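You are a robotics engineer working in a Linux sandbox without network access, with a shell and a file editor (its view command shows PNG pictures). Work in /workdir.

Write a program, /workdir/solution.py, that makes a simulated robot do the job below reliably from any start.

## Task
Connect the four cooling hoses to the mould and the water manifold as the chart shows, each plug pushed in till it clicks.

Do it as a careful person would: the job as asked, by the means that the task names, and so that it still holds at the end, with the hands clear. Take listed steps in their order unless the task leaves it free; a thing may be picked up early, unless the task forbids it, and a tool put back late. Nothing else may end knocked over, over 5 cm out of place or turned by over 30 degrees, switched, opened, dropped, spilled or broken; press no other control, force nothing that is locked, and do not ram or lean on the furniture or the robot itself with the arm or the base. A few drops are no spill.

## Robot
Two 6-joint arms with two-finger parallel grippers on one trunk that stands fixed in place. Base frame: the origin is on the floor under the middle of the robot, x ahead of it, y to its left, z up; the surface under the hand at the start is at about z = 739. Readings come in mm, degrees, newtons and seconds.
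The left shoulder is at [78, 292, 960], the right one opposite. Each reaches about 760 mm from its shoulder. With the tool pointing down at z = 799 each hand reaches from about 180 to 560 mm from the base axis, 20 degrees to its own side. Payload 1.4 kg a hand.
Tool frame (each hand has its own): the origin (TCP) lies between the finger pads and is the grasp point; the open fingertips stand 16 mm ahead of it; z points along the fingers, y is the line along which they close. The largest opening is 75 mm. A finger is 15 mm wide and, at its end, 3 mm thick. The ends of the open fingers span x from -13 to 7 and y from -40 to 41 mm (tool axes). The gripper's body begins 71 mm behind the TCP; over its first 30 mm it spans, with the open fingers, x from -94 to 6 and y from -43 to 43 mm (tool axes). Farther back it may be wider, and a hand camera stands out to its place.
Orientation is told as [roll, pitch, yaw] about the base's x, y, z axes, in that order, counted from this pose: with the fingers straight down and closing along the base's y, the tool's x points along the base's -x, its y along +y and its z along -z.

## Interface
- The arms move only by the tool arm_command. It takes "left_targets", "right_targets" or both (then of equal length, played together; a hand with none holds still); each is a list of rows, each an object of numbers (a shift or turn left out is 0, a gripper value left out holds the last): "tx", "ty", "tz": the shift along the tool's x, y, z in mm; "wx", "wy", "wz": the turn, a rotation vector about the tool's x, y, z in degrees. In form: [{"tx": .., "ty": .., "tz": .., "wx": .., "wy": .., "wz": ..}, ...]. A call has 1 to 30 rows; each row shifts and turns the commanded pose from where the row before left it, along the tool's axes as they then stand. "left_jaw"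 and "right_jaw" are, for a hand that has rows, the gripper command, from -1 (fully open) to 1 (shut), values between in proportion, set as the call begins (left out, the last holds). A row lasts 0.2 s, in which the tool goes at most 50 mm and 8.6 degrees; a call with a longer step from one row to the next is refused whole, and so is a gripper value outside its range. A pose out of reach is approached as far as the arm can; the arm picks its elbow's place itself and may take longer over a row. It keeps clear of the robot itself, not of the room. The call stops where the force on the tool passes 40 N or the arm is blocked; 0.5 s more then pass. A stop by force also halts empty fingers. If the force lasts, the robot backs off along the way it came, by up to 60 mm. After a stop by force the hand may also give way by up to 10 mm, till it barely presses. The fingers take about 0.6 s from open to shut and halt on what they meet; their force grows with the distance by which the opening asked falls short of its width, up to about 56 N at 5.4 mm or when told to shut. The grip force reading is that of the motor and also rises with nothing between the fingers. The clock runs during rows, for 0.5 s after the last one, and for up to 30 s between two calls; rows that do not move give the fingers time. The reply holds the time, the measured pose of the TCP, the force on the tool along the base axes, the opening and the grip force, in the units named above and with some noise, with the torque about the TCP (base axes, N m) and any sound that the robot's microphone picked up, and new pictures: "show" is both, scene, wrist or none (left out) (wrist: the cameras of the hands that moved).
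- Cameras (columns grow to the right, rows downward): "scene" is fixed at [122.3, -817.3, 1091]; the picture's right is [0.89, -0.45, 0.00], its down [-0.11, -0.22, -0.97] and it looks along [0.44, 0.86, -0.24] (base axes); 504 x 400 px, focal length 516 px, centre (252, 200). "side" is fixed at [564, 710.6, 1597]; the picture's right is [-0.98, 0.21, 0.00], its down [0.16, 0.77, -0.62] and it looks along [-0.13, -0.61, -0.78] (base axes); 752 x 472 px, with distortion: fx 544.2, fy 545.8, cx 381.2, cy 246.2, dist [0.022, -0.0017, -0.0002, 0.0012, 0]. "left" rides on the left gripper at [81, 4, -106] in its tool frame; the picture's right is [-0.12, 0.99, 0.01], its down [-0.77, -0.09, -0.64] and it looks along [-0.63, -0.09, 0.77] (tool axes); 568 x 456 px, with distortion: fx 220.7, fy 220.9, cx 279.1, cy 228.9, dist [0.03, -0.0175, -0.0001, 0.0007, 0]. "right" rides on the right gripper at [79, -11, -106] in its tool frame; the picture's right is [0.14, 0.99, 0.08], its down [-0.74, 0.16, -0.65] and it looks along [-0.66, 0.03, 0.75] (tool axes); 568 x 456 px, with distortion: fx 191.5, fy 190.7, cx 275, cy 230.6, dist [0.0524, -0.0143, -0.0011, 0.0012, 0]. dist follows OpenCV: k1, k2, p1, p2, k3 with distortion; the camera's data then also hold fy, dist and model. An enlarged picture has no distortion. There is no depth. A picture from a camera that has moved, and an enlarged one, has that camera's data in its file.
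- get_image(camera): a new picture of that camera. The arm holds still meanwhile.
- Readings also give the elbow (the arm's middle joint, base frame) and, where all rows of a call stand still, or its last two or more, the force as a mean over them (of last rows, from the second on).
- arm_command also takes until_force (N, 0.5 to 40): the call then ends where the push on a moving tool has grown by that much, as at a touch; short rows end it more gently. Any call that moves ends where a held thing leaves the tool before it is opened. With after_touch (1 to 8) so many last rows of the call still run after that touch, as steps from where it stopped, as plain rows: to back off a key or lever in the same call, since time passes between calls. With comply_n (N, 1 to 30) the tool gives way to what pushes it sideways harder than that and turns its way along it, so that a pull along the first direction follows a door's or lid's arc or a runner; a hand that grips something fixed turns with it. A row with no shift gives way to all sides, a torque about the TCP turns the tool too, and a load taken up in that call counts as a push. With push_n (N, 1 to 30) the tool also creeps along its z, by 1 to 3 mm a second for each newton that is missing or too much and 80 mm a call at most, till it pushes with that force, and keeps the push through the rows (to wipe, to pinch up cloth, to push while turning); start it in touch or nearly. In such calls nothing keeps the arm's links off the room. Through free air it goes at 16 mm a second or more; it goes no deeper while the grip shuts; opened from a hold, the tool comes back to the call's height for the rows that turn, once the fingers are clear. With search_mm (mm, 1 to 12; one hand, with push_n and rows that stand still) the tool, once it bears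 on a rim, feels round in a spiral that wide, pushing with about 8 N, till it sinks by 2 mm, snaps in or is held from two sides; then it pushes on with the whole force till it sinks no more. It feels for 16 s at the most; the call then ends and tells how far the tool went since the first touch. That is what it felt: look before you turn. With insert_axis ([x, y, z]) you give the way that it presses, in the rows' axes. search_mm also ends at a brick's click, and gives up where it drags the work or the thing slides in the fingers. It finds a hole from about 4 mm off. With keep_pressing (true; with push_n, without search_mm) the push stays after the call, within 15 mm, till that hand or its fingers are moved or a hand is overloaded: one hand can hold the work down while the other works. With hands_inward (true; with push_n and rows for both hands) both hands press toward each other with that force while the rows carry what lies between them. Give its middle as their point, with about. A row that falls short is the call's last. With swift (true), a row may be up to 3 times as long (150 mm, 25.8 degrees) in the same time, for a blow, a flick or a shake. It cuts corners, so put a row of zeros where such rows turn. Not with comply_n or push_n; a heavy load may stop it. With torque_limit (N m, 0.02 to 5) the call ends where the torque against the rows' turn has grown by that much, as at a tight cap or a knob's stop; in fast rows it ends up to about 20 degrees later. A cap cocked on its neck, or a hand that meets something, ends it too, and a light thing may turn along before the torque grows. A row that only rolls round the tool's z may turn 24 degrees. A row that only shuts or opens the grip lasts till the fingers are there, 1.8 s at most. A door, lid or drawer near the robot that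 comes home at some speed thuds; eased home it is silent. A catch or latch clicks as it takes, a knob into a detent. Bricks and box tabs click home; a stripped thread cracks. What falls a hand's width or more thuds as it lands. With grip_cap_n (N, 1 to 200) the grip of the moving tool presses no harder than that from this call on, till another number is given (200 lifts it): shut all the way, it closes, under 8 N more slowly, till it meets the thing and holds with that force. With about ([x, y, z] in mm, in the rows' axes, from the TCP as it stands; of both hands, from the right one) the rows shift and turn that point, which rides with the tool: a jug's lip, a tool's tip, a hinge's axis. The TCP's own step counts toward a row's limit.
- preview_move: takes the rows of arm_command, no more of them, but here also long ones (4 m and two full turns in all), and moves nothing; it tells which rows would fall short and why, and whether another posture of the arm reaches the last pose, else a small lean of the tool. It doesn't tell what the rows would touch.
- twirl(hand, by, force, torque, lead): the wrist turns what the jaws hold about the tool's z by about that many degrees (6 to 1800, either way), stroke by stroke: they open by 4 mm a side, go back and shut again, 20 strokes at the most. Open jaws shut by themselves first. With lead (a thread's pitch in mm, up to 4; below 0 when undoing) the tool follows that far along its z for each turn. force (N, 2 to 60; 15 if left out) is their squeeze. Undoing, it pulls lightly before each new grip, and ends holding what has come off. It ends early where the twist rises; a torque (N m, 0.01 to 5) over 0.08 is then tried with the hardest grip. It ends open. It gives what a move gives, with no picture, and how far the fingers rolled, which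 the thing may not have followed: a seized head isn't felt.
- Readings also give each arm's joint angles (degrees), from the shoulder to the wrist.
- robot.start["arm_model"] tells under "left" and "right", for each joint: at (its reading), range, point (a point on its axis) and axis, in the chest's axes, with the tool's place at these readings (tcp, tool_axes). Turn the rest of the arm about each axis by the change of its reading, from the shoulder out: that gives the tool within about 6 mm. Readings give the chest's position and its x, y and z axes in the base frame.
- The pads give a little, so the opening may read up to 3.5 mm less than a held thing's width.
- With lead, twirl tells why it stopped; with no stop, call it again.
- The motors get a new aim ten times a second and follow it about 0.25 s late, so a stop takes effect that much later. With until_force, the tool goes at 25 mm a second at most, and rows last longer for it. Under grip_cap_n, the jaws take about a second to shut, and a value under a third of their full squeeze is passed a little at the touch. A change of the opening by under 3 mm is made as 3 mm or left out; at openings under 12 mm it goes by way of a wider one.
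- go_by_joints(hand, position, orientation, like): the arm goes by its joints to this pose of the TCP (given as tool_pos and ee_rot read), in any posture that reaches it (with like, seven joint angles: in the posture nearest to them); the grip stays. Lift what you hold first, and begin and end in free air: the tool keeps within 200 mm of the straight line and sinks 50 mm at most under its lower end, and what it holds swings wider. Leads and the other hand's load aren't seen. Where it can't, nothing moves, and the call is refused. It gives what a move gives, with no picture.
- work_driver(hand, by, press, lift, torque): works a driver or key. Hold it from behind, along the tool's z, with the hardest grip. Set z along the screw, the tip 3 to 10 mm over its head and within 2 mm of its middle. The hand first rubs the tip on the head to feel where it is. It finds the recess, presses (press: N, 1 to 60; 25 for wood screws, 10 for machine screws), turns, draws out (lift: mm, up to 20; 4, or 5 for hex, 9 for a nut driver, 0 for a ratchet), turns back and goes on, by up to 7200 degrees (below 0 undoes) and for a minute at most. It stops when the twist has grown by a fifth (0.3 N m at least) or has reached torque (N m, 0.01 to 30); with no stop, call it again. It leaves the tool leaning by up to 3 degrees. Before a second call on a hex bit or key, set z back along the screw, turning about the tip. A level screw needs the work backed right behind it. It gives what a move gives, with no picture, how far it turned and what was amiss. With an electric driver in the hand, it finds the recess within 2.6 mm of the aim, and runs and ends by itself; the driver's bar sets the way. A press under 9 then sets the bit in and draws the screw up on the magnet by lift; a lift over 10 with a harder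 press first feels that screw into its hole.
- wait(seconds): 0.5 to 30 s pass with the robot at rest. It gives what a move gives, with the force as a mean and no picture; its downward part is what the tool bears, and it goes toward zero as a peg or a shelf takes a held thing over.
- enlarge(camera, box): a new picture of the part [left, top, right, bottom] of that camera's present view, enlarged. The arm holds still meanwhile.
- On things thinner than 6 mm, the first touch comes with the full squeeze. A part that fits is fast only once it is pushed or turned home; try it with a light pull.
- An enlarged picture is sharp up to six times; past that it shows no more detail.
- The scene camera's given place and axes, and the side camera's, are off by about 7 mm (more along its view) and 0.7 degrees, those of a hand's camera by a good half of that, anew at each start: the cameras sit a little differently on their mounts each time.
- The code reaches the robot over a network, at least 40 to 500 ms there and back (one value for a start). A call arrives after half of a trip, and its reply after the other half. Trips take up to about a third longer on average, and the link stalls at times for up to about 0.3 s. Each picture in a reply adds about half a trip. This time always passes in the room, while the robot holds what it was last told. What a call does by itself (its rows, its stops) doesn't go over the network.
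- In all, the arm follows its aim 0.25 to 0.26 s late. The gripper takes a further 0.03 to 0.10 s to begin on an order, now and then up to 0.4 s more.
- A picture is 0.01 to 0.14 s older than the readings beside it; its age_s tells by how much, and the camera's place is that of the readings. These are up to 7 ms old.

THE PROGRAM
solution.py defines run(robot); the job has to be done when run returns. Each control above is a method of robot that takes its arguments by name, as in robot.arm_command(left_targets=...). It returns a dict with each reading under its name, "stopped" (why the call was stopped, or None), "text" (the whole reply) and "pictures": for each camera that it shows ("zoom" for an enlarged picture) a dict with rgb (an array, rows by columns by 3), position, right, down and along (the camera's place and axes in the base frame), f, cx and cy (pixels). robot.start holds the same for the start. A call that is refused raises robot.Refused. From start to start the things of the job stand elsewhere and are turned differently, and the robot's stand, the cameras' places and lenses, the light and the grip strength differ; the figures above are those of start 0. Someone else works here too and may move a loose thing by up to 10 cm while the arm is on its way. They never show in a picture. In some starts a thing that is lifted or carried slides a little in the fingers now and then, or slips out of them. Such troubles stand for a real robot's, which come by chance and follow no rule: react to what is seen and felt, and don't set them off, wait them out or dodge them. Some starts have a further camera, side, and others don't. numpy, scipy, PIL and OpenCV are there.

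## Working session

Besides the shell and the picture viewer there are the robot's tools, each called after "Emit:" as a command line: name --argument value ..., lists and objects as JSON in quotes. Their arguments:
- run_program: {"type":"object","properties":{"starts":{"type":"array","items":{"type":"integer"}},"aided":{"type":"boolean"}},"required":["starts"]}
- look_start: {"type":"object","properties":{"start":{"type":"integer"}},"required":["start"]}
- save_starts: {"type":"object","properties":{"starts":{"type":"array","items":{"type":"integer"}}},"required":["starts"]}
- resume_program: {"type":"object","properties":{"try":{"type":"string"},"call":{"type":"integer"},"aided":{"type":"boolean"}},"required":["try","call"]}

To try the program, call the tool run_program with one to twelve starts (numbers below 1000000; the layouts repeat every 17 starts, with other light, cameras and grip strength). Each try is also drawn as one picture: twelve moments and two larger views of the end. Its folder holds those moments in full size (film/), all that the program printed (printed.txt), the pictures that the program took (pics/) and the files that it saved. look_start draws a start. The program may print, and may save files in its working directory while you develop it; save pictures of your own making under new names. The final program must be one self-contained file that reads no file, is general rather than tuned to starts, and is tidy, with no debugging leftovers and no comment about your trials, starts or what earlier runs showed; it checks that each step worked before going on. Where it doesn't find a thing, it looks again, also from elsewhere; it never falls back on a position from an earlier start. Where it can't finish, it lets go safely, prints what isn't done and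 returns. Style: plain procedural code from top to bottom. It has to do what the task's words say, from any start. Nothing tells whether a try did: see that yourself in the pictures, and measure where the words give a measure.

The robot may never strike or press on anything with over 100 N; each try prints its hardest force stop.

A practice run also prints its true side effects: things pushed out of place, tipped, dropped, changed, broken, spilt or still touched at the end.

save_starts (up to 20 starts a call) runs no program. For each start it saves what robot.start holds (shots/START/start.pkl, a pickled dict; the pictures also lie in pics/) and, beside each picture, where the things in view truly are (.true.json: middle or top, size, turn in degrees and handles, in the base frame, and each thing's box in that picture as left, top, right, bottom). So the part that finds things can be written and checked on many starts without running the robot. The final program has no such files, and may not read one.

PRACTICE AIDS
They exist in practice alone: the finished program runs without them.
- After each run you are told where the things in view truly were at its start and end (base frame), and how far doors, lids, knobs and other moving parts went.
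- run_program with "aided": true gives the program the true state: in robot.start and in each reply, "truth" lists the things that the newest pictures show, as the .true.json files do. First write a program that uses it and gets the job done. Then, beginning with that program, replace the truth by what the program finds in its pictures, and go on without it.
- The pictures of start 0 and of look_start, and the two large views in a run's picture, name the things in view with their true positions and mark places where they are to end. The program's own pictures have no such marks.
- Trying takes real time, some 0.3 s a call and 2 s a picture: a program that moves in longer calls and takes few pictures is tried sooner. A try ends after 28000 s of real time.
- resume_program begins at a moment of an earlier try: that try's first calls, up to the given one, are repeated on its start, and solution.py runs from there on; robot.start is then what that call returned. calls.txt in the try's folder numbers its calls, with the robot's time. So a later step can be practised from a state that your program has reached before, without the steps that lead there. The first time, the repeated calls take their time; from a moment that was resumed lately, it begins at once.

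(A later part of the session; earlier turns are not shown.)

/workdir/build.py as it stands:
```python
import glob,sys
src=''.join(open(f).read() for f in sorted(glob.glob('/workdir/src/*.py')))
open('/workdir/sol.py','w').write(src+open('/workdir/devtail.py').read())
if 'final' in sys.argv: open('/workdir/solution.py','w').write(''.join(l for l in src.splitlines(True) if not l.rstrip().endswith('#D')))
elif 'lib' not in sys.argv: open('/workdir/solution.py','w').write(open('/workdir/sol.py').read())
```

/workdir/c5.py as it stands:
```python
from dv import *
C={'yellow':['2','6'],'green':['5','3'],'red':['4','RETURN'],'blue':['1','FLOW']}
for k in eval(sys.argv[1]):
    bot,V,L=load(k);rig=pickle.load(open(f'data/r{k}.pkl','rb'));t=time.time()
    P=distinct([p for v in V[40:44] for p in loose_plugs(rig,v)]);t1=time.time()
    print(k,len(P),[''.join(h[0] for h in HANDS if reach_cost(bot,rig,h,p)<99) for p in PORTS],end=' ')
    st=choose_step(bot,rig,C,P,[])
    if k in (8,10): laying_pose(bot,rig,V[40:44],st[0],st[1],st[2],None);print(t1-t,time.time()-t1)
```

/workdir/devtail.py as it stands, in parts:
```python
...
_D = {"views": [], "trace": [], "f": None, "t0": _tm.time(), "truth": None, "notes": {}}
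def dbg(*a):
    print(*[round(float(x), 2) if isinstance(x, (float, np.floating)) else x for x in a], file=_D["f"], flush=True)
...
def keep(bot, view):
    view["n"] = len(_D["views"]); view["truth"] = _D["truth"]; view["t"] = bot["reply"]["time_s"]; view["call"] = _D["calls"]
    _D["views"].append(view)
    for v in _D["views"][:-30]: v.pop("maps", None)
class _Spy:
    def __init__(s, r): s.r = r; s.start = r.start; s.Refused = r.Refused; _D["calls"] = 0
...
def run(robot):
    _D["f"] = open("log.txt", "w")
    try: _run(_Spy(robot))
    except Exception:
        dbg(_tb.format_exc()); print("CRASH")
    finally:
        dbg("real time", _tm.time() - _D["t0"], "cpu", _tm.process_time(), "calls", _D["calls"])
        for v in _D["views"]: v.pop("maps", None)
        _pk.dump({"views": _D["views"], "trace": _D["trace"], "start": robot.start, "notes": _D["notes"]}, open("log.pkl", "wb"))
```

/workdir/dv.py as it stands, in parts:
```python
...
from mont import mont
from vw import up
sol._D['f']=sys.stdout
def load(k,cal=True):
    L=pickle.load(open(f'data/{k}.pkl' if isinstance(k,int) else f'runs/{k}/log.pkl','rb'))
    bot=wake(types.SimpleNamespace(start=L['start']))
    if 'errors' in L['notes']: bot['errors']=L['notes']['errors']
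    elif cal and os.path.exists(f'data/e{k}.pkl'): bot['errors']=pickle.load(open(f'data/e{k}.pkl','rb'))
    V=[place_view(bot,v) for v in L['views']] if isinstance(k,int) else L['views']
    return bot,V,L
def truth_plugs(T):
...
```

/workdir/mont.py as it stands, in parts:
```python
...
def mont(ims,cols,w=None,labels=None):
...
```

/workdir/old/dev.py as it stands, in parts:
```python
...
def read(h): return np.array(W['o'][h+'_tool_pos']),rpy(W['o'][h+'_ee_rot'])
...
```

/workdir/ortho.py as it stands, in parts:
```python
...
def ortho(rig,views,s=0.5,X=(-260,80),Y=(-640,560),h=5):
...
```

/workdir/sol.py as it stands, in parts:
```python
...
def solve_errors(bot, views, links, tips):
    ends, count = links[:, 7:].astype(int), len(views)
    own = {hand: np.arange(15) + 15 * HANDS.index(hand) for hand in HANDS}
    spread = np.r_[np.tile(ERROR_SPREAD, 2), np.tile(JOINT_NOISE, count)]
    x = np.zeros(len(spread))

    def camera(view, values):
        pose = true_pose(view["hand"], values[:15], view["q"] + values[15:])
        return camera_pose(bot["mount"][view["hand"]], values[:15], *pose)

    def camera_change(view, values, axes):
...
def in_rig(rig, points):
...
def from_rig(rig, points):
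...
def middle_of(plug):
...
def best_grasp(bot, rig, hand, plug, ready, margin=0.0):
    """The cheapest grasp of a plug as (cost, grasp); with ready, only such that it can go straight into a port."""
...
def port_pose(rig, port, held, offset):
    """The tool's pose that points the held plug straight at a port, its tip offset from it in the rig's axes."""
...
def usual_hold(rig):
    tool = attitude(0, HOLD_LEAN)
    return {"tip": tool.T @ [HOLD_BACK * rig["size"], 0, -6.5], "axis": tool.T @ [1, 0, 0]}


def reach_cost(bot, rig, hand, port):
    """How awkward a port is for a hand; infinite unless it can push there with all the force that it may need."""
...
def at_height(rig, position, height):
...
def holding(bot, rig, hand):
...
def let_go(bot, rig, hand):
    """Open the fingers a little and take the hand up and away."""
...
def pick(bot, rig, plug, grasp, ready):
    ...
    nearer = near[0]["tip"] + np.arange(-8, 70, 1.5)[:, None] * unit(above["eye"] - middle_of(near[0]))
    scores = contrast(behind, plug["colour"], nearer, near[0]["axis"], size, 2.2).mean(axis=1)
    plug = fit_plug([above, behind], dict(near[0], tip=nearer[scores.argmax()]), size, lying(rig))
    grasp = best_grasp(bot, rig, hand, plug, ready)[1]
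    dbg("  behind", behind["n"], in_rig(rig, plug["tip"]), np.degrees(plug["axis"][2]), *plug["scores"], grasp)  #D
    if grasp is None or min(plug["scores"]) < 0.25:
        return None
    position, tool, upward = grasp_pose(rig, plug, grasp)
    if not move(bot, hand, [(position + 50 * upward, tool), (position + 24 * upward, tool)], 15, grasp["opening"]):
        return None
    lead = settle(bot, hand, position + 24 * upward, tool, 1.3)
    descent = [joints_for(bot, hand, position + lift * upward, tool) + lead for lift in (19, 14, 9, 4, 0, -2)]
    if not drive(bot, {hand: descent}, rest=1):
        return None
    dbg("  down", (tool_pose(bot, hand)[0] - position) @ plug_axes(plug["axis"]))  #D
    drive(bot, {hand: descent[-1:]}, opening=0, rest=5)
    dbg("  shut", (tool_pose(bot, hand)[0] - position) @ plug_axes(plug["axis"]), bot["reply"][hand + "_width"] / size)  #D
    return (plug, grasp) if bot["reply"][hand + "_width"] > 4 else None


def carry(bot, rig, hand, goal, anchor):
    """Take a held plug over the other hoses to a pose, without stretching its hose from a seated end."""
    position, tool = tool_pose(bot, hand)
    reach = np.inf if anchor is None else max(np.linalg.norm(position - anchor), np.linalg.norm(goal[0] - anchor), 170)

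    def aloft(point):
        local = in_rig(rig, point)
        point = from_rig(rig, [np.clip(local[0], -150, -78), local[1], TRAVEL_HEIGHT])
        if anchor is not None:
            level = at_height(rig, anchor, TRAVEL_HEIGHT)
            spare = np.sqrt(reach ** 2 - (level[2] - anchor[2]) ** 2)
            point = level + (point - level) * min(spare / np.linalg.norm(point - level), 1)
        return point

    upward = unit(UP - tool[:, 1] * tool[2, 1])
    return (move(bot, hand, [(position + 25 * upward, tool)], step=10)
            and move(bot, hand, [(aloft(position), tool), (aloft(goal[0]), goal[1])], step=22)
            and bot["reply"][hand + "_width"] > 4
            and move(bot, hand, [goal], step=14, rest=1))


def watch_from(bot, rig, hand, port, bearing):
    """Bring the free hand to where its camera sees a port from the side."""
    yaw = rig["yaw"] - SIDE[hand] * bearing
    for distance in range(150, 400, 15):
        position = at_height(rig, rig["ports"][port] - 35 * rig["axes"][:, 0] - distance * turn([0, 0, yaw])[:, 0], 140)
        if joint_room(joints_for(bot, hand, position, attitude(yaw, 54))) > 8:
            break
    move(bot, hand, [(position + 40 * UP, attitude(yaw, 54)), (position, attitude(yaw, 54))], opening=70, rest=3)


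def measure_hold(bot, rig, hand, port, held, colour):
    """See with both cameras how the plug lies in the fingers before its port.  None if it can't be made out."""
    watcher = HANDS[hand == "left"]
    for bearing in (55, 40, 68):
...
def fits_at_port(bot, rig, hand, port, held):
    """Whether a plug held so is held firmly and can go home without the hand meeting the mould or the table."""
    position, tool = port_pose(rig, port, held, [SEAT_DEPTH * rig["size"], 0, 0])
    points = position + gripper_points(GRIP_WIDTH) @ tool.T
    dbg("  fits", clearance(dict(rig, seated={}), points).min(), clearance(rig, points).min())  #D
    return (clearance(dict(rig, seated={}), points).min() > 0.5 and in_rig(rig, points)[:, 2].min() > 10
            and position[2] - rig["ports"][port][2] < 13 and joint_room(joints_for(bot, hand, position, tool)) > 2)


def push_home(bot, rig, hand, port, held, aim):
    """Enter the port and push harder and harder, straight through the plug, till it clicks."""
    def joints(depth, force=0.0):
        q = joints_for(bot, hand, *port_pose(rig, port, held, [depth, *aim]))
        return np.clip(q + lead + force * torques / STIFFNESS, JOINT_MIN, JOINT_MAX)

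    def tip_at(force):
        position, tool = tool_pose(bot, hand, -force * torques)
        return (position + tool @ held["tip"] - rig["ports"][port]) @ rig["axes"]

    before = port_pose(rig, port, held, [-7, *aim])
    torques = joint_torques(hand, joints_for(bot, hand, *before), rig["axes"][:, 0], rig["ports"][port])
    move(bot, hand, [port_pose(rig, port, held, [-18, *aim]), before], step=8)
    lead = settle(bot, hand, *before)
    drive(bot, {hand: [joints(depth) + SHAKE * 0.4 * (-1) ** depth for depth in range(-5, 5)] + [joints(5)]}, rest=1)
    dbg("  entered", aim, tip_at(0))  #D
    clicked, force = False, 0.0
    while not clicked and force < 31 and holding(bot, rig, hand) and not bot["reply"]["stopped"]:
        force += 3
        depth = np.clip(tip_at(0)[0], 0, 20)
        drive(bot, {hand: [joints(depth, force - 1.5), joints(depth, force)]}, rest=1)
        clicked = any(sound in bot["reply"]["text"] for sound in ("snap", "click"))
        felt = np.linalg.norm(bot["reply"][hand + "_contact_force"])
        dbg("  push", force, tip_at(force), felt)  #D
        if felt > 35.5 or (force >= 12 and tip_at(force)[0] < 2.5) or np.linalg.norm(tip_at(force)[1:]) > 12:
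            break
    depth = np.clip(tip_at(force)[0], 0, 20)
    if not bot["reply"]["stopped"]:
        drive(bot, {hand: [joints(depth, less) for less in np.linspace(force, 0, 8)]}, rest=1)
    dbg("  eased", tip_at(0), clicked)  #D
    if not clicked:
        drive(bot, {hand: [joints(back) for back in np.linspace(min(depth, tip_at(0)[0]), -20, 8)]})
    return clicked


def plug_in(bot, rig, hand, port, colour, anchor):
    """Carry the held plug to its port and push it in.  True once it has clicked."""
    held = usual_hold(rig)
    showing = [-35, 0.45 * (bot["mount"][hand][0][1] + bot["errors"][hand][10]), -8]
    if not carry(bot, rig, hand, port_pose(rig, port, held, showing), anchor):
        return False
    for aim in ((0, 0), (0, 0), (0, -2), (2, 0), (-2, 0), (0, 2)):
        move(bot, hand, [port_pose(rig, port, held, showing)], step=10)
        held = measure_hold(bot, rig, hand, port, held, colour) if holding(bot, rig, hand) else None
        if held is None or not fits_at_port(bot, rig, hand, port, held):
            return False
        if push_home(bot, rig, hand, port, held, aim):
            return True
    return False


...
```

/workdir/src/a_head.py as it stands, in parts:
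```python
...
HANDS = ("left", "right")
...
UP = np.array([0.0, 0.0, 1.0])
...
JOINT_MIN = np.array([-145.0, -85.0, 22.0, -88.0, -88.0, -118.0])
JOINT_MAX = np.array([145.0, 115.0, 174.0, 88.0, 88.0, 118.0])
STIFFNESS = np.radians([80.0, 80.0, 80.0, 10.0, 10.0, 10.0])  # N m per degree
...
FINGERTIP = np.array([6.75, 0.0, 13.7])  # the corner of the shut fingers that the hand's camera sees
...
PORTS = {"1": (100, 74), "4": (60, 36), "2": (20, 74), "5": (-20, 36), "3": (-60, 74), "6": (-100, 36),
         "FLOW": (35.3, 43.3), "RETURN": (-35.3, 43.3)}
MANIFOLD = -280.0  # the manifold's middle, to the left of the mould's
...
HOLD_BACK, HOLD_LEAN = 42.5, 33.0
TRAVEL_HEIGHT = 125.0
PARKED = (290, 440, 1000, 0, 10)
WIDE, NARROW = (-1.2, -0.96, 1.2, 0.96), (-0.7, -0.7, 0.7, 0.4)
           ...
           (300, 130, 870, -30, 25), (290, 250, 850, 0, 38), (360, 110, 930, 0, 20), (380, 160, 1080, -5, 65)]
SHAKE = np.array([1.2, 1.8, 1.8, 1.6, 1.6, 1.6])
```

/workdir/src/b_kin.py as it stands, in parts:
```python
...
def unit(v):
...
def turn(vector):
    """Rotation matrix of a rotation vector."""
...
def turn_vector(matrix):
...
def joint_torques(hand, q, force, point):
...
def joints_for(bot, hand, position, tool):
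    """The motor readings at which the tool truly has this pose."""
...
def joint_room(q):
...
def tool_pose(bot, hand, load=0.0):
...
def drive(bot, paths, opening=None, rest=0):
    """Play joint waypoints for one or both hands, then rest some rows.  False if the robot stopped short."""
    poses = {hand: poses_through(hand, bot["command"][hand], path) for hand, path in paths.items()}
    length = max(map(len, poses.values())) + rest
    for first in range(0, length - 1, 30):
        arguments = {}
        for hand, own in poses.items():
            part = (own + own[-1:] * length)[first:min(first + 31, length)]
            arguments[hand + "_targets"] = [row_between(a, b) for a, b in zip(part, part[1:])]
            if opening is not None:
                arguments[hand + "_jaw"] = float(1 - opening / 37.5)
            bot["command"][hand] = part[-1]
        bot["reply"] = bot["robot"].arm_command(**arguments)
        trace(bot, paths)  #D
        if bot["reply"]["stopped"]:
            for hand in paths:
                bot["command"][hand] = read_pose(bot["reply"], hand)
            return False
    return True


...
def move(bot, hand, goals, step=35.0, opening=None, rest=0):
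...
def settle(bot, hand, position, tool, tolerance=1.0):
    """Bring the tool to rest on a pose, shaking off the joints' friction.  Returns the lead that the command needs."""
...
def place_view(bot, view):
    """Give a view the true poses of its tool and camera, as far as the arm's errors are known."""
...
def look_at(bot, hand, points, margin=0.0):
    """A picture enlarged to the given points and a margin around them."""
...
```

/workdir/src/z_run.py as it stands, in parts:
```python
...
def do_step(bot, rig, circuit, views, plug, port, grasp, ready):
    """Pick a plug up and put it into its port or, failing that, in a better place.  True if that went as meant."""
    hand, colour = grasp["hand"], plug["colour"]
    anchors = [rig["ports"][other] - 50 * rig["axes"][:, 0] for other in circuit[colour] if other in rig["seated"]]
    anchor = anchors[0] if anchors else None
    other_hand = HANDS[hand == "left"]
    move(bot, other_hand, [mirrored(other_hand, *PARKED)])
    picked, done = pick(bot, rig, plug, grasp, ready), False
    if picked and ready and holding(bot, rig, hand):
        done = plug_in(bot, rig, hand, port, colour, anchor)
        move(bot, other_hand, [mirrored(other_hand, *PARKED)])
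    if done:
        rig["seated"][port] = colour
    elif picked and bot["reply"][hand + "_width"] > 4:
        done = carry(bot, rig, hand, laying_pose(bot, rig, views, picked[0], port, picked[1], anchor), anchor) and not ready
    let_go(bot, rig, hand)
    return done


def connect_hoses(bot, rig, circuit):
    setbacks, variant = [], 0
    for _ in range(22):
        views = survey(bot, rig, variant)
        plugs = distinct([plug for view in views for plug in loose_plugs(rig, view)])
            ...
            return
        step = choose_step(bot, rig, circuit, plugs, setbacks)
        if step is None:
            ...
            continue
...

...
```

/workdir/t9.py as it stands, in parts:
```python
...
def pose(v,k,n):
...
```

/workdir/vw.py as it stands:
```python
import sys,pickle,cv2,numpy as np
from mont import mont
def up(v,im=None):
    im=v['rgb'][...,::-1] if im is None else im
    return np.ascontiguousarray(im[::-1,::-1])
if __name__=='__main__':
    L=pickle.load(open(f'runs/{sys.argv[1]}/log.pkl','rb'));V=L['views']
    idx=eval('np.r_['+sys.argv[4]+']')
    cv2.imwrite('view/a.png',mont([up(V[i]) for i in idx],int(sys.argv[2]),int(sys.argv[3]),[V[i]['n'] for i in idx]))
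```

```bash
cd /workdir && python3 - <<'E'
import re
def sub(f,a,b,cnt=1):
    s=open(f).read(); assert a in s,(f,a); open(f,'w').write(s.replace(a,b,cnt))
def func(f,name,new):
    s=open(f).read()
    m=re.search(r'^def '+name+r'\(.*?(?=\n\n\n|\n*\Z)',s,re.S|re.M); assert m,name
    open(f,'w').write(s[:m.start()]+new.strip('\n')+s[m.end():])
open('ed.py','w').write('''import re
def sub(f,a,b,cnt=1):
    f='/workdir/src/'+f+'.py'
    s=open(f).read(); assert a in s,(f,a); open(f,'w').write(s.replace(a,b,cnt))
def func(f,name,new):
    f='/workdir/src/'+f+'.py'
    s=open(f).read()
    m=re.search(r'^def '+name+r'\\(.*?(?=\\n\\n\\n|\\n*\\Z)',s,re.S|re.M); assert m,name
    new=new.strip('\\n')
    open(f,'w').write(s[:m.start()-(0 if new else 3)]+new+s[m.end():])
''')
E
python3 - <<'E'
import sys;sys.path.insert(0,'/workdir')
from ed import *
sub('a_head','SHAKE = np.array([1.2, 1.8, 1.8, 1.6, 1.6, 1.6])\n','')
func('b_kin','settle','''
def creep(bot, hand, goal, point, direction, gaps, tolerance):
    """Near a pose along a direction, halting at the given gaps to steer a point of the tool back onto its line.

    Moving one way only keeps the joints' friction steady.  Returns the lead that the command needs, None if stopped.
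    """
    (position, tool), lead = goal, np.zeros(3)
    for i, gap in enumerate([*gaps, *(gaps[-1] - 0.3 * np.arange(1, 7))]):
        if not move(bot, hand, [(position + lead - gap * direction, tool)], step=4 if i else 10):
            return None
        here, axes = tool_pose(bot, hand)
        miss = here - position + (axes - tool) @ point + gap * direction
        dbg("   creep", gap, miss)  #D
        miss -= direction * (miss @ direction)
        if i + 1 >= len(gaps) and np.linalg.norm(miss) < tolerance:
            break
        lead -= 0.7 * np.clip(miss, -5, 5) * (i > 0)
    return lead
''')
sub('g_act','''    if not move(bot, hand, [(position + 50 * upward, tool), (position + 24 * upward, tool)], 15, grasp["opening"]):
        return None
    lead = settle(bot, hand, position + 24 * upward, tool, 1.3)
    descent = [joints_for(bot, hand, position + lift * upward, tool) + lead for lift in (19, 14, 9, 4, 0, -2)]
    if not drive(bot, {hand: descent}, rest=1):
        return None
''','''    move(bot, hand, [(position + 62 * upward, tool)], 15, grasp["opening"])
    lead = creep(bot, hand, (position, tool), FINGERTIP, -upward, (48, 39, 31, 24), 1.3)
    if lead is None or not move(bot, hand, [(position + lead - 5 * upward, tool)], step=4):
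        return None
''')
sub('g_act','''    drive(bot, {hand: descent[-1:]}, opening=0, rest=5)
''','''    look_at(bot, hand, middle_of(plug), 50)  #D
    drive(bot, {hand: []}, opening=0, rest=6)
''')
func('g_act','carry','''
def carry(bot, rig, hand, goal, anchor):
    """Take a held plug over the other hoses to a pose.

    A loose hose is drawn along straight and bent last, or its far end would swing off the table.
    A hose with one end seated, at anchor, is not stretched.
    """
    position, tool = tool_pose(bot, hand)
    swept = in_rig(rig, np.array([position, position - 220 * tool[:, 2], goal[0], goal[0] - 220 * tool[:, 2]]))[:, 1]
    hurdles = [in_rig(rig, rig["ports"][port]) for port in rig["seated"]]
    height = max([55, in_rig(rig, goal[0])[2] + 10]
                 + [up + 50 for _, left, up in hurdles if swept.min() - 50 < left < swept.max() + 50])
    reach = np.inf if anchor is None else max(np.linalg.norm(position - anchor), np.linalg.norm(goal[0] - anchor), 170)

    def aloft(point):
        local = in_rig(rig, point)
        point = from_rig(rig, [np.clip(local[0], -150, -78), local[1], height])
        if anchor is not None:
            level = at_height(rig, anchor, height)
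            spare = np.sqrt(reach ** 2 - (level[2] - anchor[2]) ** 2)
            point = level + (point - level) * min(spare / np.linalg.norm(point - level), 1)
        return point

    route = [(aloft(position), tool), (aloft(goal[0]), goal[1])]
    way = route[1][0] - route[0][0]
    if anchor is None and np.linalg.norm(way) > 70:
        bends = [(route[1][0] - 50 * unit(way), turn(share * turn_vector(goal[1] @ tool.T)) @ tool)
                 for share in np.linspace(0, 1, 9)]
        route[1:1] = [bend for bend in bends if joint_room(joints_for(bot, hand, *bend)) > 3][:1]
    return (move(bot, hand, [(position + 25 * unit(UP - tool[:, 1] * tool[2, 1]), tool)], step=10)
            and move(bot, hand, route, step=18)
            and bot["reply"][hand + "_width"] > 4
            and move(bot, hand, [goal], step=12, rest=1))
''')
func('g_act','push_home','''
def push_home(bot, rig, hand, port, held, aim):
    """Enter the port and push harder and harder, straight through the plug, till it clicks."""
    mouth, inward = port_pose(rig, port, held, [0, *aim]), rig["axes"][:, 0]
    torques = joint_torques(hand, joints_for(bot, hand, *mouth), inward, rig["ports"][port])
    lead = creep(bot, hand, mouth, held["tip"], inward, (28, 21, 15, 11, 8, 5.5, 3.5), 0.8)
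    if lead is None:
        return False
    look_at(bot, HANDS[hand == "left"], rig["ports"][port] - 20 * inward, 45)  #D

    def press(depths, forces):
        path = [joints_for(bot, hand, mouth[0] + lead + depth * inward, mouth[1]) + force * torques / STIFFNESS
                for depth, force in np.broadcast(depths, forces)]
        return drive(bot, {hand: np.clip(path, JOINT_MIN, JOINT_MAX)})

    def tip_at(force):
        position, tool = tool_pose(bot, hand, -force * torques)
        return (position + tool @ held["tip"] - rig["ports"][port]) @ rig["axes"]

    going, clicked, force = press(np.arange(0, 8, 1.5), 0), False, 0
    dbg("  entered", aim, tip_at(0), lead)  #D
    while going and not clicked and force < 33:
        force += 3
        going = press(np.clip(tip_at(0)[0], 3, 20), [force - 1.5, force, force])
        clicked = any(sound in bot["reply"]["text"] for sound in ("snap", "click"))
        tip, felt = tip_at(force), np.linalg.norm(bot["reply"][hand + "_contact_force"])
        dbg("  push", force, tip, felt)  #D
        missed = (force >= 12 and tip[0] < 2.5) or np.linalg.norm(tip[1:]) > 12
        going = going and holding(bot, rig, hand) and felt < 35.5 and not missed
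    if not bot["reply"]["stopped"]:
        press(np.clip(tip_at(force)[0], 0, 20), np.linspace(force, 0, 8))
    dbg("  eased", tip_at(0), clicked, force)  #D
    if not clicked:
        press(np.linspace(tip_at(0)[0], -20, 8), 0)
    return clicked
''')
sub('g_act','''    for aim in ((0, 0), (0, 0), (0, -2), (2, 0), (-2, 0), (0, 2)):
''','''    for aim in ((0, 0.5), (0, 2), (2, 0), (-2, 0)):
''')
sub('g_act','''            and position[2] - rig["ports"][port][2] < 13 and''','''            and position[2] - rig["ports"][port][2] < 15 and''')
sub('g_act','''        return False
    for aim''','''        return False
    snap(bot, "show " + port)  #D
    for aim''')
sub('a_head','TRAVEL_HEIGHT = 125.0\n','')
sub('f_plan','-6.5], "axis"','-8], "axis"')
func('f_plan','choose_step','''
def port_order(rig, circuit, plugs):
    """The free ports in the order in which the hoses least hinder each other.

    Short hoses come first, one by one, from the one that lies most in front of the mould.  Then the long ones
    are made fast at the manifold, so that neither can push the other off the table.  Low ports go before high ones.
    """
    def rank(colour, port):
        ends = [in_rig(rig, rig["ports"][end]) for end in circuit[colour]]
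        high, left = PORTS[port][1], in_rig(rig, rig["ports"][port])[1]
        if np.linalg.norm(ends[0] - ends[1]) > 230:
            return 2, left > MANIFOLD * 0.6, high, -left
        aside = min([abs(in_rig(rig, plug["tip"])[1]) for plug in plugs if plug["colour"] == colour], default=np.inf)
        return colour not in rig["seated"].values(), aside, high, -left

    return [port for _, port in sorted((rank(colour, port), port) for colour in circuit for port in circuit[colour])
            if port not in rig["seated"]]


def choose_step(bot, rig, circuit, plugs, setbacks):
    """The easiest next step as (plug, port, grasp, ready), or None.  Unless ready, the plug must be laid anew first."""
    options, order = [], port_order(rig, circuit, plugs)
    for plug in plugs:
        ports = [port for port in circuit[plug["colour"]] if port not in rig["seated"]]
        kin = [other for other in plugs if other["colour"] == plug["colour"]][:len(ports)]
        mates = [other for other in kin if other is not plug]
        if len(mates) == len(kin):
            continue
        leftward = (plug["tip"] - mates[0]["tip"] if mates else plug["axis"]) @ rig["axes"][:, 1]
        port = ports[0] if leftward > 0 else ports[-1]
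        turn_cost = 22 * order.index(port) + 20 * (1 - plug["scores"][0]) + 10 * setbacks.count(port)
        for hand, ready in itertools.product(HANDS, (True, False)):
            cost, grasp = best_grasp(bot, rig, hand, plug, ready, 2.5 * ready)
            cost += turn_cost + (reach_cost(bot, rig, hand, port) if ready else 15)
            options.append((cost, plug, port, grasp, ready))
    options = sorted((option for option in options if option[0] < np.inf), key=lambda option: option[0])
    dbg("options", [(round(o[0]), o[2], o[3]["hand"][0], o[4]) for o in options[:7]])  #D
    return options[0][1:] if options else None
''')
sub('z_run','range(22)','range(15)')
sub('z_run','''    let_go(bot, rig, hand)
''','''    let_go(bot, rig, hand)
    snap(bot, "after " + port)  #D
''')
s=open('/workdir/devtail.py').read()
s=s.replace('''    _D["views"].append(view)
    for v in _D["views"][:-30]: v.pop("maps", None)
''','''    _D["views"].append({k: v for k, v in view.items() if k != "rgb"})
def snap(bot, label):
    p = bot["robot"].get_image(camera="scene")["pictures"]["scene"]
    _D["snaps"] = _D.get("snaps", 0) + 1
    cv2.imwrite("s%02d_%s.jpg" % (_D["snaps"], label.replace(" ", "_")), np.asarray(p["rgb"], np.uint8)[..., ::-1])
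''').replace('''        for v in _D["views"]: v.pop("maps", None)
''','')
open('/workdir/devtail.py','w').write(s)
s=open('/workdir/dv.py').read()
s=s.replace('''    V=[place_view(bot,v) for v in L['views']] if isinstance(k,int) else L['views']
''','''    V=[place_view(bot,Lazy(v)) for v in L['views']]
    if not isinstance(k,int):
        for v,f in zip(V,sorted(glob.glob(f'runs/{k}/pics/*_zoom.png'),key=lambda f:int(os.path.basename(f).split('_')[0]))): v['file']=f
''').replace('def load(','''import glob
class Lazy(dict):
    def __missing__(s,k):
        if k!='rgb': raise KeyError(k)
        return np.ascontiguousarray(cv2.imread(s['file'])[...,::-1])
def load(''').replace('from vw import up\n','''def up(v,im=None):
    im=v['rgb'][...,::-1] if im is None else im
    return np.ascontiguousarray(im[::-1,::-1])
''')
open('/workdir/dv.py','w').write(s)
open('/workdir/vw.py','w').write('''from dv import *
ims=[];lab=[]
for a in sys.argv[3:]:
    run,idx=a.split('=')
    bot,V,L=load(run.replace('.','_start'))
    for i in eval('np.r_['+idx+']'): ims.append(up(V[i]));lab.append(f"{run} {i}")
cv2.imwrite('view/a.png',mont(ims,int(sys.argv[1]),int(sys.argv[2]),lab))
''')
E
cd /workdir; python3 build.py; cat c5.py
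```

```text
from dv import *
C={'yellow':['2','6'],'green':['5','3'],'red':['4','RETURN'],'blue':['1','FLOW']}
for k in eval(sys.argv[1]):
    bot,V,L=load(k);rig=pickle.load(open(f'data/r{k}.pkl','rb'));t=time.time()
    P=distinct([p for v in V[40:44] for p in loose_plugs(rig,v)]);t1=time.time()
    print(k,len(P),[''.join(h[0] for h in HANDS if reach_cost(bot,rig,h,p)<99) for p in PORTS],end=' ')
    st=choose_step(bot,rig,C,P,[])
    if k in (8,10): laying_pose(bot,rig,V[40:44],st[0],st[1],st[2],None);print(t1-t,time.time()-t1)
```

```bash
cd /workdir && python3 - <<'E'
from ed import *
sub('z_run','''        step = choose_step(''','''        if bot["reply"]["time_s"] > _LIMIT or len(setbacks) > _SETBACKS: return  #D
        step = choose_step(''')
s=open('devtail.py').read().replace('def dbg(','_LIMIT, _SETBACKS = 800, 3\ndef dbg(',1);open('devtail.py','w').write(s)
E
python3 build.py; python3 c5.py 'range(17)' | tr -d "'," | sed 's/True/T/g;s/False/F/g;s/\[l.*options//'
```

```text
0 8  [(5 6 l T) (18 6 l F) (20 6 r F) (38 2 l F) (56 5 r T) (63 5 r F) (65 5 l F)]
1 8  [(19 6 l F) (21 6 r F) (44 2 l F) (58 5 r T) (66 5 r F) (68 5 l F) (82 3 r F)]
2 8  [(6 6 l T) (18 6 l F) (20 6 r F) (40 2 l F) (60 5 r F) (62 5 l F) (68 3 l T)]
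3 8  [(20 6 l F) (20 6 r F) (32 2 l T) (39 2 l F) (78 5 r F) (82 5 l F) (83 3 r F)]
4 8  [(14 6 l T) (18 6 l F) (20 6 r F) (41 2 l F) (63 5 r F) (64 5 l F) (69 3 r T)]
5 8  [(10 5 r T) (22 5 r F) (24 5 l F) (41 3 r F) (65 6 l F) (65 6 r F) (85 2 l F)]
6 8  [(17 6 l F) (19 6 r F) (38 2 l F) (47 2 r F) (64 5 r F) (83 3 r F) (103 FLOW r F)]
7 8  [(26 2 l T) (30 6 l T) (39 2 l F) (42 6 l F) (44 6 r F) (72 3 r T) (84 3 r F)]
8 8  [(4 6 l T) (16 6 l F) (25 2 l T) (39 2 l F) (66 5 r F) (68 5 l F) (86 3 r F)]
  lay at [-80.    1.   10.7] -90.53 10
4.326985597610474 0.31983494758605957
9 8  [(24 6 r F) (24 6 l F) (27 2 l T) (39 2 l F) (72 3 r T) (79 5 r T) (84 3 r F)]
10 8  [(18 6 l F) (20 6 r F) (42 2 l F) (65 5 r F) (65 5 l F) (86 3 r F) (92 FLOW l T)]
  lay at [ -80.  -133.9   10.7] -100.28 10
5.256659746170044 0.3898773193359375
11 8  [(13 6 l T) (25 2 l T) (26 6 l F) (28 6 r F) (38 2 l F) (51 5 l T) (64 5 l F)]
12 8  [(7 6 l T) (17 6 l F) (19 6 r F) (25 2 l T) (38 2 l F) (50 5 r T) (62 5 r F)]
13 8  [(4 5 r T) (16 5 r F) (18 5 l F) (26 3 r T) (38 3 r F) (48 6 l T) (60 6 l F)]
14 8  [(7 6 l T) (20 6 l F) (22 6 r F) (30 2 l T) (39 2 l F) (58 5 r T) (63 5 r F)]
15 8  [(6 6 l T) (19 6 l F) (24 6 r F) (38 2 l F) (50 5 r T) (62 5 r F) (63 5 l F)]
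16 8  [(5 6 l T) (16 6 l F) (18 6 r F) (25 2 l T) (38 2 l F) (61 5 r F) (62 5 l F)]
```

```bash
cd /workdir && python3 - <<'E'
from ed import *
func('f_plan','port_order','''
def port_order(rig, circuit):
    """The free ports in the order in which the hoses least hinder each other.

    Short hoses come first, one by one, the wider loop before the one within it.  Then the long ones are made fast
    at the manifold, so that neither can push the other off the table.  Low ports go before high ones.
    """
    def rank(colour, port):
        span = np.linalg.norm(np.subtract(*[rig["ports"][end] for end in circuit[colour]]))
        left, high = PORTS[port]
        return (2, port.isdigit(), high, -left) if span > 230 else (colour not in rig["seated"].values(), -span, high, 0)

    return [port for _, port in sorted((rank(colour, port), port) for colour in circuit for port in circuit[colour])
            if port not in rig["seated"]]
''')
sub('f_plan','port_order(rig, circuit, plugs)','port_order(rig, circuit)')
E
python3 build.py; python3 c5.py '[13]' | tr -d "',"
```

```text
13 8 [l l lr lr lr lr r r] options [(4 6 l True) (16 6 l False) (18 6 r False) (26 2 l True) (29 2 r True) (38 2 l False) (43 2 r False)]
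```

Emit:
run_program --starts '[0,1,2,6,8,12,13,16]' --aided true

```text
start 0: the program ran to its end; ended at 408 s after 318 calls; force stops 0; side effects: cw blue a on the floor; cw blue b on the floor; picture: runs/013_start0/film.png
truly, at the start (base frame, mm): blue hose middle [311.0, 59.0, 744.0]; blue hose plug middle [349.0, 340.0, 748.0], turned -16.0 degrees; blue hose plug middle [307.0, -226.0, 748.0], turned -180.0 degrees; red hose middle [389.0, 82.0, 744.0]; red hose plug middle [412.0, 356.0, 748.0], turned -4.0 degrees; red hose plug middle [363.0, -192.0, 748.0], turned 167.0 degrees; yellow hose middle [457.0, 258.0, 745.0]; yellow hose plug middle [455.0, 404.0, 748.0], turned -164.0 degrees; yellow hose plug middle [421.0, 112.0, 748.0], turned -14.0 degrees; green hose middle [445.0, -163.0, 745.0]; green hose plug middle [456.0, -22.0, 748.0], turned 177.0 degrees; green hose plug middle [450.0, -303.0, 748.0], turned 7.0 degrees
truly, at the end (base frame, mm): blue hose middle [338.0, -290.0, 4.0]; blue hose plug middle [92.0, -420.0, 8.0], turned -52.0 degrees; blue hose plug middle [614.0, -243.0, 8.0], turned 87.0 degrees; red hose middle [325.0, 8.0, 753.0]; red hose plug middle [481.0, 185.0, 779.0], turned -115.0 degrees; red hose plug middle [292.0, -256.0, 748.0], turned -177.0 degrees; yellow hose middle [326.0, 24.0, 749.0]; yellow hose plug middle [214.0, 4.0, 666.0], turned 38.0 degrees; yellow hose plug middle [472.0, 18.0, 778.0], turned 148.0 degrees; green hose middle [338.0, 106.0, 756.0]; green hose plug middle [477.0, 102.0, 779.0], turned 72.0 degrees; green hose plug middle [216.0, 94.0, 693.0], turned -156.0 degrees
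Connected: {'6': 'yellow', '5': 'green', '4': 'red'}

start 1: the program ran to its end; ended at 748 s after 517 calls; force stops 2, the hardest at 40 N; side effects: none; picture: runs/013_start1/film.png
truly, at the start (base frame, mm): blue hose middle [369.0, 6.0, 751.0]; blue hose plug middle [348.0, 286.0, 755.0], turned -170.0 degrees; blue hose plug middle [339.0, -275.0, 755.0], turned -9.0 degrees; red hose middle [428.0, -97.0, 751.0]; red hose plug middle [395.0, 173.0, 755.0], turned 23.0 degrees; red hose plug middle [436.0, -371.0, 755.0], turned 3.0 degrees; yellow hose middle [480.0, 200.0, 752.0]; yellow hose plug middle [513.0, 348.0, 755.0], turned 163.0 degrees; yellow hose plug middle [466.0, 51.0, 755.0], turned -11.0 degrees; green hose middle [435.0, -203.0, 756.0]; green hose plug middle [476.0, -70.0, 755.0], turned 172.0 degrees; green hose plug middle [379.0, -332.0, 756.0], turned -31.0 degrees; cooling chart middle [801.0, -142.0, 882.0], turned -96.0 degrees
truly, at the end (base frame, mm): blue hose middle [362.0, 50.0, 782.0]; blue hose plug middle [484.0, 224.0, 824.0], turned -84.0 degrees; blue hose plug middle [481.0, -121.0, 792.0], turned 96.0 degrees; red hose middle [376.0, -9.0, 769.0]; red hose plug middle [483.0, 183.0, 784.0], turned -80.0 degrees; red hose plug middle [481.0, -193.0, 792.0], turned 93.0 degrees; yellow hose middle [405.0, 83.0, 788.0]; yellow hose plug middle [483.0, 142.0, 823.0], turned 86.0 degrees; yellow hose plug middle [482.0, 21.0, 784.0], turned 91.0 degrees; green hose middle [346.0, 96.0, 769.0]; green hose plug middle [483.0, 101.0, 786.0], turned 92.0 degrees; green hose plug middle [242.0, 79.0, 690.0], turned -116.0 degrees
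Connected: {'6': 'yellow', '2': 'yellow', '5': 'green', 'FLOW': 'blue', 'RETURN': 'red', '4': 'red', '1': 'blue'}

start 2: the program ran to its end; ended at 342 s after 191 calls; force stops 0; side effects: none; picture: runs/013_start2/film.png
truly, at the start (base frame, mm): blue hose middle [363.0, 164.0, 749.0]; blue hose plug middle [299.0, 440.0, 751.0], turned 13.0 degrees; blue hose plug middle [421.0, -115.0, 752.0], turned -148.0 degrees; red hose middle [400.0, -12.0, 747.0]; red hose plug middle [397.0, 263.0, 751.0], turned -1.0 degrees; red hose plug middle [408.0, -286.0, 751.0], turned 178.0 degrees; yellow hose middle [465.0, 298.0, 748.0]; yellow hose plug middle [475.0, 436.0, 751.0], turned -159.0 degrees; yellow hose plug middle [454.0, 153.0, 751.0], turned -1.0 degrees; green hose middle [345.0, -82.0, 748.0]; green hose plug middle [342.0, 57.0, 751.0], turned 6.0 degrees; green hose plug middle [331.0, -221.0, 751.0], turned 177.0 degrees; cooling chart middle [817.0, -158.0, 883.0], turned -80.0 degrees
truly, at the end (base frame, mm): blue hose middle [361.0, 163.0, 749.0]; blue hose plug middle [300.0, 441.0, 751.0], turned 10.0 degrees; blue hose plug middle [422.0, -115.0, 752.0], turned -130.0 degrees; red hose middle [400.0, -12.0, 747.0]; red hose plug middle [395.0, 263.0, 751.0], turned 0.0 degrees; red hose plug middle [408.0, -286.0, 751.0], turned -177.0 degrees; yellow hose middle [340.0, 63.0, 756.0]; yellow hose plug middle [229.0, 46.0, 683.0], turned 34.0 degrees; yellow hose plug middle [484.0, 72.0, 781.0], turned -77.0 degrees; green hose middle [348.0, -82.0, 748.0]; green hose plug middle [356.0, 58.0, 751.0], turned 179.0 degrees; green hose plug middle [332.0, -221.0, 751.0], turned -3.0 degrees
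Connected: {'6': 'yellow'}

start 6: the program ran to its end; ended at 714 s after 496 calls; force stops 0; side effects: cw blue a on the floor; cw blue b on the floor; picture: runs/013_start6/film.png
truly, at the start (base frame, mm): blue hose middle [349.0, -17.0, 747.0]; blue hose plug middle [359.0, 267.0, 752.0], turned 11.0 degrees; blue hose plug middle [303.0, -297.0, 752.0], turned -12.0 degrees; red hose middle [388.0, -174.0, 747.0]; red hose plug middle [406.0, 100.0, 752.0], turned -10.0 degrees; red hose plug middle [401.0, -448.0, 752.0], turned -179.0 degrees; yellow hose middle [486.0, 106.0, 748.0]; yellow hose plug middle [479.0, 251.0, 752.0], turned 19.0 degrees; yellow hose plug middle [464.0, -42.0, 752.0], turned 172.0 degrees; green hose middle [467.0, -405.0, 752.0]; green hose plug middle [458.0, -266.0, 752.0], turned -179.0 degrees; green hose plug middle [479.0, -533.0, 752.0], turned -36.0 degrees
truly, at the end (base frame, mm): blue hose middle [307.0, -505.0, 7.0]; blue hose plug middle [592.0, -494.0, 12.0], turned -90.0 degrees; blue hose plug middle [24.0, -527.0, 12.0], turned 95.0 degrees; red hose middle [378.0, -267.0, 747.0]; red hose plug middle [365.0, 7.0, 752.0], turned -178.0 degrees; red hose plug middle [400.0, -540.0, 752.0], turned -173.0 degrees; yellow hose middle [416.0, -112.0, 790.0]; yellow hose plug middle [501.0, -59.0, 820.0], turned -65.0 degrees; yellow hose plug middle [486.0, -182.0, 781.0], turned -149.0 degrees; green hose middle [416.0, -102.0, 832.0]; green hose plug middle [467.0, -60.0, 764.0], turned 138.0 degrees; green hose plug middle [491.0, -142.0, 821.0], turned 84.0 degrees
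Connected: {'6': 'yellow', '2': 'yellow', '3': 'green'}

start 8: the program ran to its end; ended at 605 s after 382 calls; force stops 0; side effects: cw green b on the floor; picture: runs/013_start8/film.png
truly, at the start (base frame, mm): blue hose middle [386.0, 143.0, 737.0]; blue hose plug middle [352.0, 423.0, 741.0], turned 36.0 degrees; blue hose plug middle [407.0, -140.0, 741.0], turned 14.0 degrees; red hose middle [438.0, 107.0, 737.0]; red hose plug middle [413.0, 380.0, 741.0], turned 4.0 degrees; red hose plug middle [475.0, -164.0, 741.0], turned 17.0 degrees; yellow hose middle [500.0, 441.0, 738.0]; yellow hose plug middle [501.0, 591.0, 741.0], turned 2.0 degrees; yellow hose plug middle [489.0, 291.0, 741.0], turned 176.0 degrees; green hose middle [525.0, -77.0, 738.0]; green hose plug middle [458.0, 37.0, 741.0], turned 45.0 degrees; green hose plug middle [551.0, -212.0, 741.0], turned -172.0 degrees
truly, at the end (base frame, mm): blue hose middle [357.0, -29.0, 648.0]; blue hose plug middle [283.0, -37.0, 396.0], turned -1.0 degrees; blue hose plug middle [562.0, -7.0, 777.0], turned 92.0 degrees; red hose middle [443.0, 94.0, 757.0]; red hose plug middle [528.0, 295.0, 769.0], turned -82.0 degrees; red hose plug middle [569.0, -75.0, 777.0], turned -111.0 degrees; yellow hose middle [460.0, 186.0, 782.0]; yellow hose plug middle [532.0, 256.0, 806.0], turned 96.0 degrees; yellow hose plug middle [545.0, 139.0, 769.0], turned 100.0 degrees; green hose middle [258.0, -117.0, 35.0]; green hose plug middle [168.0, -22.0, 56.0], turned 7.0 degrees; green hose plug middle [377.0, -179.0, 3.0], turned -165.0 degrees
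Connected: {'6': 'yellow', '2': 'yellow', 'FLOW': 'blue', 'RETURN': 'red', '4': 'red'}

start 12: the program ran to its end; ended at 736 s after 546 calls; force stops 0; side effects: none; picture: runs/013_start12/film.png
truly, at the start (base frame, mm): blue hose middle [381.0, 78.0, 741.0]; blue hose plug middle [404.0, 362.0, 746.0], turned -3.0 degrees; blue hose plug middle [357.0, -205.0, 746.0], turned 57.0 degrees; red hose middle [415.0, -47.0, 744.0]; red hose plug middle [342.0, 207.0, 746.0], turned -132.0 degrees; red hose plug middle [394.0, -316.0, 745.0], turned -16.0 degrees; yellow hose middle [508.0, 239.0, 743.0]; yellow hose plug middle [532.0, 381.0, 745.0], turned -11.0 degrees; yellow hose plug middle [470.0, 99.0, 745.0], turned 174.0 degrees; green hose middle [446.0, -243.0, 749.0]; green hose plug middle [475.0, -110.0, 745.0], turned -15.0 degrees; green hose plug middle [478.0, -343.0, 749.0], turned -115.0 degrees
truly, at the end (base frame, mm): blue hose middle [379.0, -21.0, 766.0]; blue hose plug middle [502.0, 150.0, 813.0], turned -81.0 degrees; blue hose plug middle [493.0, -196.0, 783.0], turned -96.0 degrees; red hose middle [357.0, -94.0, 754.0]; red hose plug middle [344.0, 171.0, 747.0], turned -99.0 degrees; red hose plug middle [492.0, -268.0, 783.0], turned 93.0 degrees; yellow hose middle [422.0, 6.0, 780.0]; yellow hose plug middle [500.0, 68.0, 814.0], turned 78.0 degrees; yellow hose plug middle [497.0, -55.0, 775.0], turned -117.0 degrees; green hose middle [365.0, 13.0, 758.0]; green hose plug middle [498.0, 27.0, 776.0], turned -90.0 degrees; green hose plug middle [292.0, -26.0, 691.0], turned -176.0 degrees
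Connected: {'6': 'yellow', '5': 'green', '2': 'yellow', 'FLOW': 'blue', 'RETURN': 'red', '1': 'blue'}

start 13: the program ran to its end; ended at 700 s after 499 calls; force stops 0; side effects: none; picture: runs/013_start13/film.png
truly, at the start (base frame, mm): blue hose middle [294.0, 70.0, 743.0]; blue hose plug middle [291.0, 353.0, 747.0], turned 3.0 degrees; blue hose plug middle [295.0, -213.0, 747.0], turned 5.0 degrees; red hose middle [428.0, 69.0, 745.0]; red hose plug middle [431.0, 335.0, 747.0], turned -172.0 degrees; red hose plug middle [354.0, -191.0, 748.0], turned -119.0 degrees; yellow hose middle [366.0, 150.0, 744.0]; yellow hose plug middle [359.0, 300.0, 747.0], turned 87.0 degrees; yellow hose plug middle [377.0, 0.0, 747.0], turned 16.0 degrees; green hose middle [395.0, -165.0, 744.0]; green hose plug middle [339.0, -41.0, 747.0], turned 26.0 degrees; green hose plug middle [413.0, -301.0, 747.0], turned -167.0 degrees
truly, at the end (base frame, mm): blue hose middle [340.0, 21.0, 770.0]; blue hose plug middle [461.0, 194.0, 812.0], turned -85.0 degrees; blue hose plug middle [460.0, -148.0, 782.0], turned -100.0 degrees; red hose middle [354.0, -35.0, 759.0]; red hose plug middle [460.0, 155.0, 775.0], turned -87.0 degrees; red hose plug middle [460.0, -217.0, 782.0], turned -109.0 degrees; yellow hose middle [313.0, -3.0, 752.0]; yellow hose plug middle [181.0, -9.0, 686.0], turned 12.0 degrees; yellow hose plug middle [460.0, 0.0, 775.0], turned -101.0 degrees; green hose middle [384.0, 48.0, 794.0]; green hose plug middle [461.0, 78.0, 775.0], turned -89.0 degrees; green hose plug middle [460.0, 38.0, 812.0], turned -87.0 degrees
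Connected: {'6': 'yellow', '5': 'green', '3': 'green', 'FLOW': 'blue', 'RETURN': 'red', '4': 'red', '1': 'blue'}

start 16: the program ran to its end; ended at 303 s after 198 calls; force stops 0; side effects: none; picture: runs/013_start16/film.png
truly, at the start (base frame, mm): blue hose middle [374.0, 45.0, 755.0]; blue hose plug middle [373.0, 327.0, 757.0], turned 1.0 degrees; blue hose plug middle [389.0, -232.0, 758.0], turned -146.0 degrees; red hose middle [334.0, -19.0, 753.0]; red hose plug middle [330.0, 250.0, 757.0], turned 16.0 degrees; red hose plug middle [271.0, -283.0, 757.0], turned -20.0 degrees; yellow hose middle [457.0, 231.0, 754.0]; yellow hose plug middle [494.0, 375.0, 757.0], turned -2.0 degrees; yellow hose plug middle [418.0, 88.0, 757.0], turned 172.0 degrees; green hose middle [424.0, -199.0, 754.0]; green hose plug middle [390.0, -64.0, 757.0], turned 17.0 degrees; green hose plug middle [432.0, -338.0, 757.0], turned -180.0 degrees
truly, at the end (base frame, mm): blue hose middle [376.0, 44.0, 755.0]; blue hose plug middle [374.0, 325.0, 757.0], turned 4.0 degrees; blue hose plug middle [389.0, -232.0, 758.0], turned -139.0 degrees; red hose middle [323.0, -19.0, 753.0]; red hose plug middle [307.0, 250.0, 757.0], turned 9.0 degrees; red hose plug middle [271.0, -284.0, 757.0], turned -21.0 degrees; yellow hose middle [357.0, 45.0, 768.0]; yellow hose plug middle [331.0, 188.0, 758.0], turned -12.0 degrees; yellow hose plug middle [455.0, -37.0, 785.0], turned -153.0 degrees; green hose middle [428.0, -197.0, 754.0]; green hose plug middle [408.0, -59.0, 757.0], turned 9.0 degrees; green hose plug middle [434.0, -337.0, 757.0], turned -178.0 degrees
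Connected: {'6': 'yellow'}
```

```bash
cd /workdir && cat > st.py <<'E'
import sys,glob,re
for r in sys.argv[1:]:
  for d in sorted(glob.glob(f'runs/{r}_start*'),key=lambda d:int(d.split('start')[1])):
    out=[];cur=''
    for l in open(d+'/log.txt'):
        w=l.split()
        if not w: continue
        if w[0]=='SURVEY': cur=f'@{w[1]}:'
        elif w[0] in('above','behind') and w[-1]=='None': cur+=w[0][0].upper()
        elif w[0]=='shut': cur+='' if abs(float(w[-1])-16.7)<1 else f'w{float(w[-1]):.0f}'
        elif w[0]=='eased': cur+='.' if 'True' in l else 'x'
        elif w[0]=='!!' and 'snap' not in l: cur+='(thud)' if 'thud' in l else '(stop)' if 'stopped' in l else '(reach)' if 'reach' in l else '(!)'
        elif w[0]=='STEP': out.append(f"{w[2][0]}{w[3][0]}{'' if w[4]=='ready' else '~'+w[4]}{cur}{'' if w[5]=='True' else 'FAIL'}");cur=''
        elif w[0]=='Traceback': out.append('CRASH')
        elif w[0]=='real': out.append(f'[{float(w[2]):.0f}s]')
    print(d[5:],' '.join(out))
E
python3 st.py 013; cat > hist.py <<'E'
from ortho import *
ims=[];lab=[]
for a in sys.argv[2:]:
    run,_,idx=a.partition('=');run=run.replace('.','_start')
    bot,V,L=load(run);rig=L['notes']['rig']
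    S=[int(l.split()[1]) for l in open(f'runs/{run}/log.txt') if l.startswith('SURVEY')]
    for n in (eval(f'S[{idx}]') if idx else S):
        ims.append(ortho(rig,V[n:n+4],0.42,(-280,40),(-520,400),12));lab.append(f'{a.split("=")[0]} @{n}')
cv2.imwrite('view/a.png',mont(ims,int(sys.argv[1]),None,lab))
E
python3 hist.py 4 013.0=:4 013.1=1:5 013.2=:2 013.16=:2 013.6=1:5 013.8=:4 013.12=:4 013.13=:4
```

```text
013_start0 6l@50:(thud). 5r~relay@60: 5r@67:. Rl~relay@77: Rl~relay@84:AFAIL 2l~relay@89:AFAIL 4l@94:. Rl~relay@104:AFAIL 2l@113:AFAIL [511s]
013_start1 6l~relay@50: 6l@57:. 2l@67:. 5r@77:(stop)x. Fl@90:. Rr@100:. 4l@110:(stop)x. 1l@123:. 3l~relay@149:AFAIL [999s]
013_start2 6l~relay@50: 6l@57:. 3l@67:AFAIL 2r~relay@72:AFAIL 5r~relay@77:(reach)A(reach)FAIL 3l@82:AFAIL [377s]
013_start6 6l~relay@52: 6l~relay@59: 6r@66:. 2r@76:. 5r~relay@86: 5r@93:(thud)FAIL 5r@100:w0FAIL 3r@107:. Fr~relay@117: Fr@124:xxxx(thud)FAIL 5r@143:FAIL [953s]
013_start8 6l@51:. 2l@61:. 5r~relay@71:(thud) Fl@78:. Rr@88:. 4l@98:. [1041s]
013_start12 6l@50:. 5r@60:xxx. 2r@79:w0FAIL 2r@86:. 3l@96:AFAIL Fl~relay@101: Fr@108:. Rr~relay@118: Rr@125:. 4r@135:FAIL 1l@141:. 4r@151:w0FAIL [942s]
013_start13 6l@56:. 5r@66:. 3l@76:. Fl~relay@86:w12 Fr@93:. Rr~relay@103: Rr@110:. 4l@120:. 1l@130:. 2l@152:AFAIL [887s]
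013_start16 6l@50:. 2r@60:FAIL 2r@69:AFAIL 5r~relay@74:w0FAIL 2r@81:AFAIL [378s]
```

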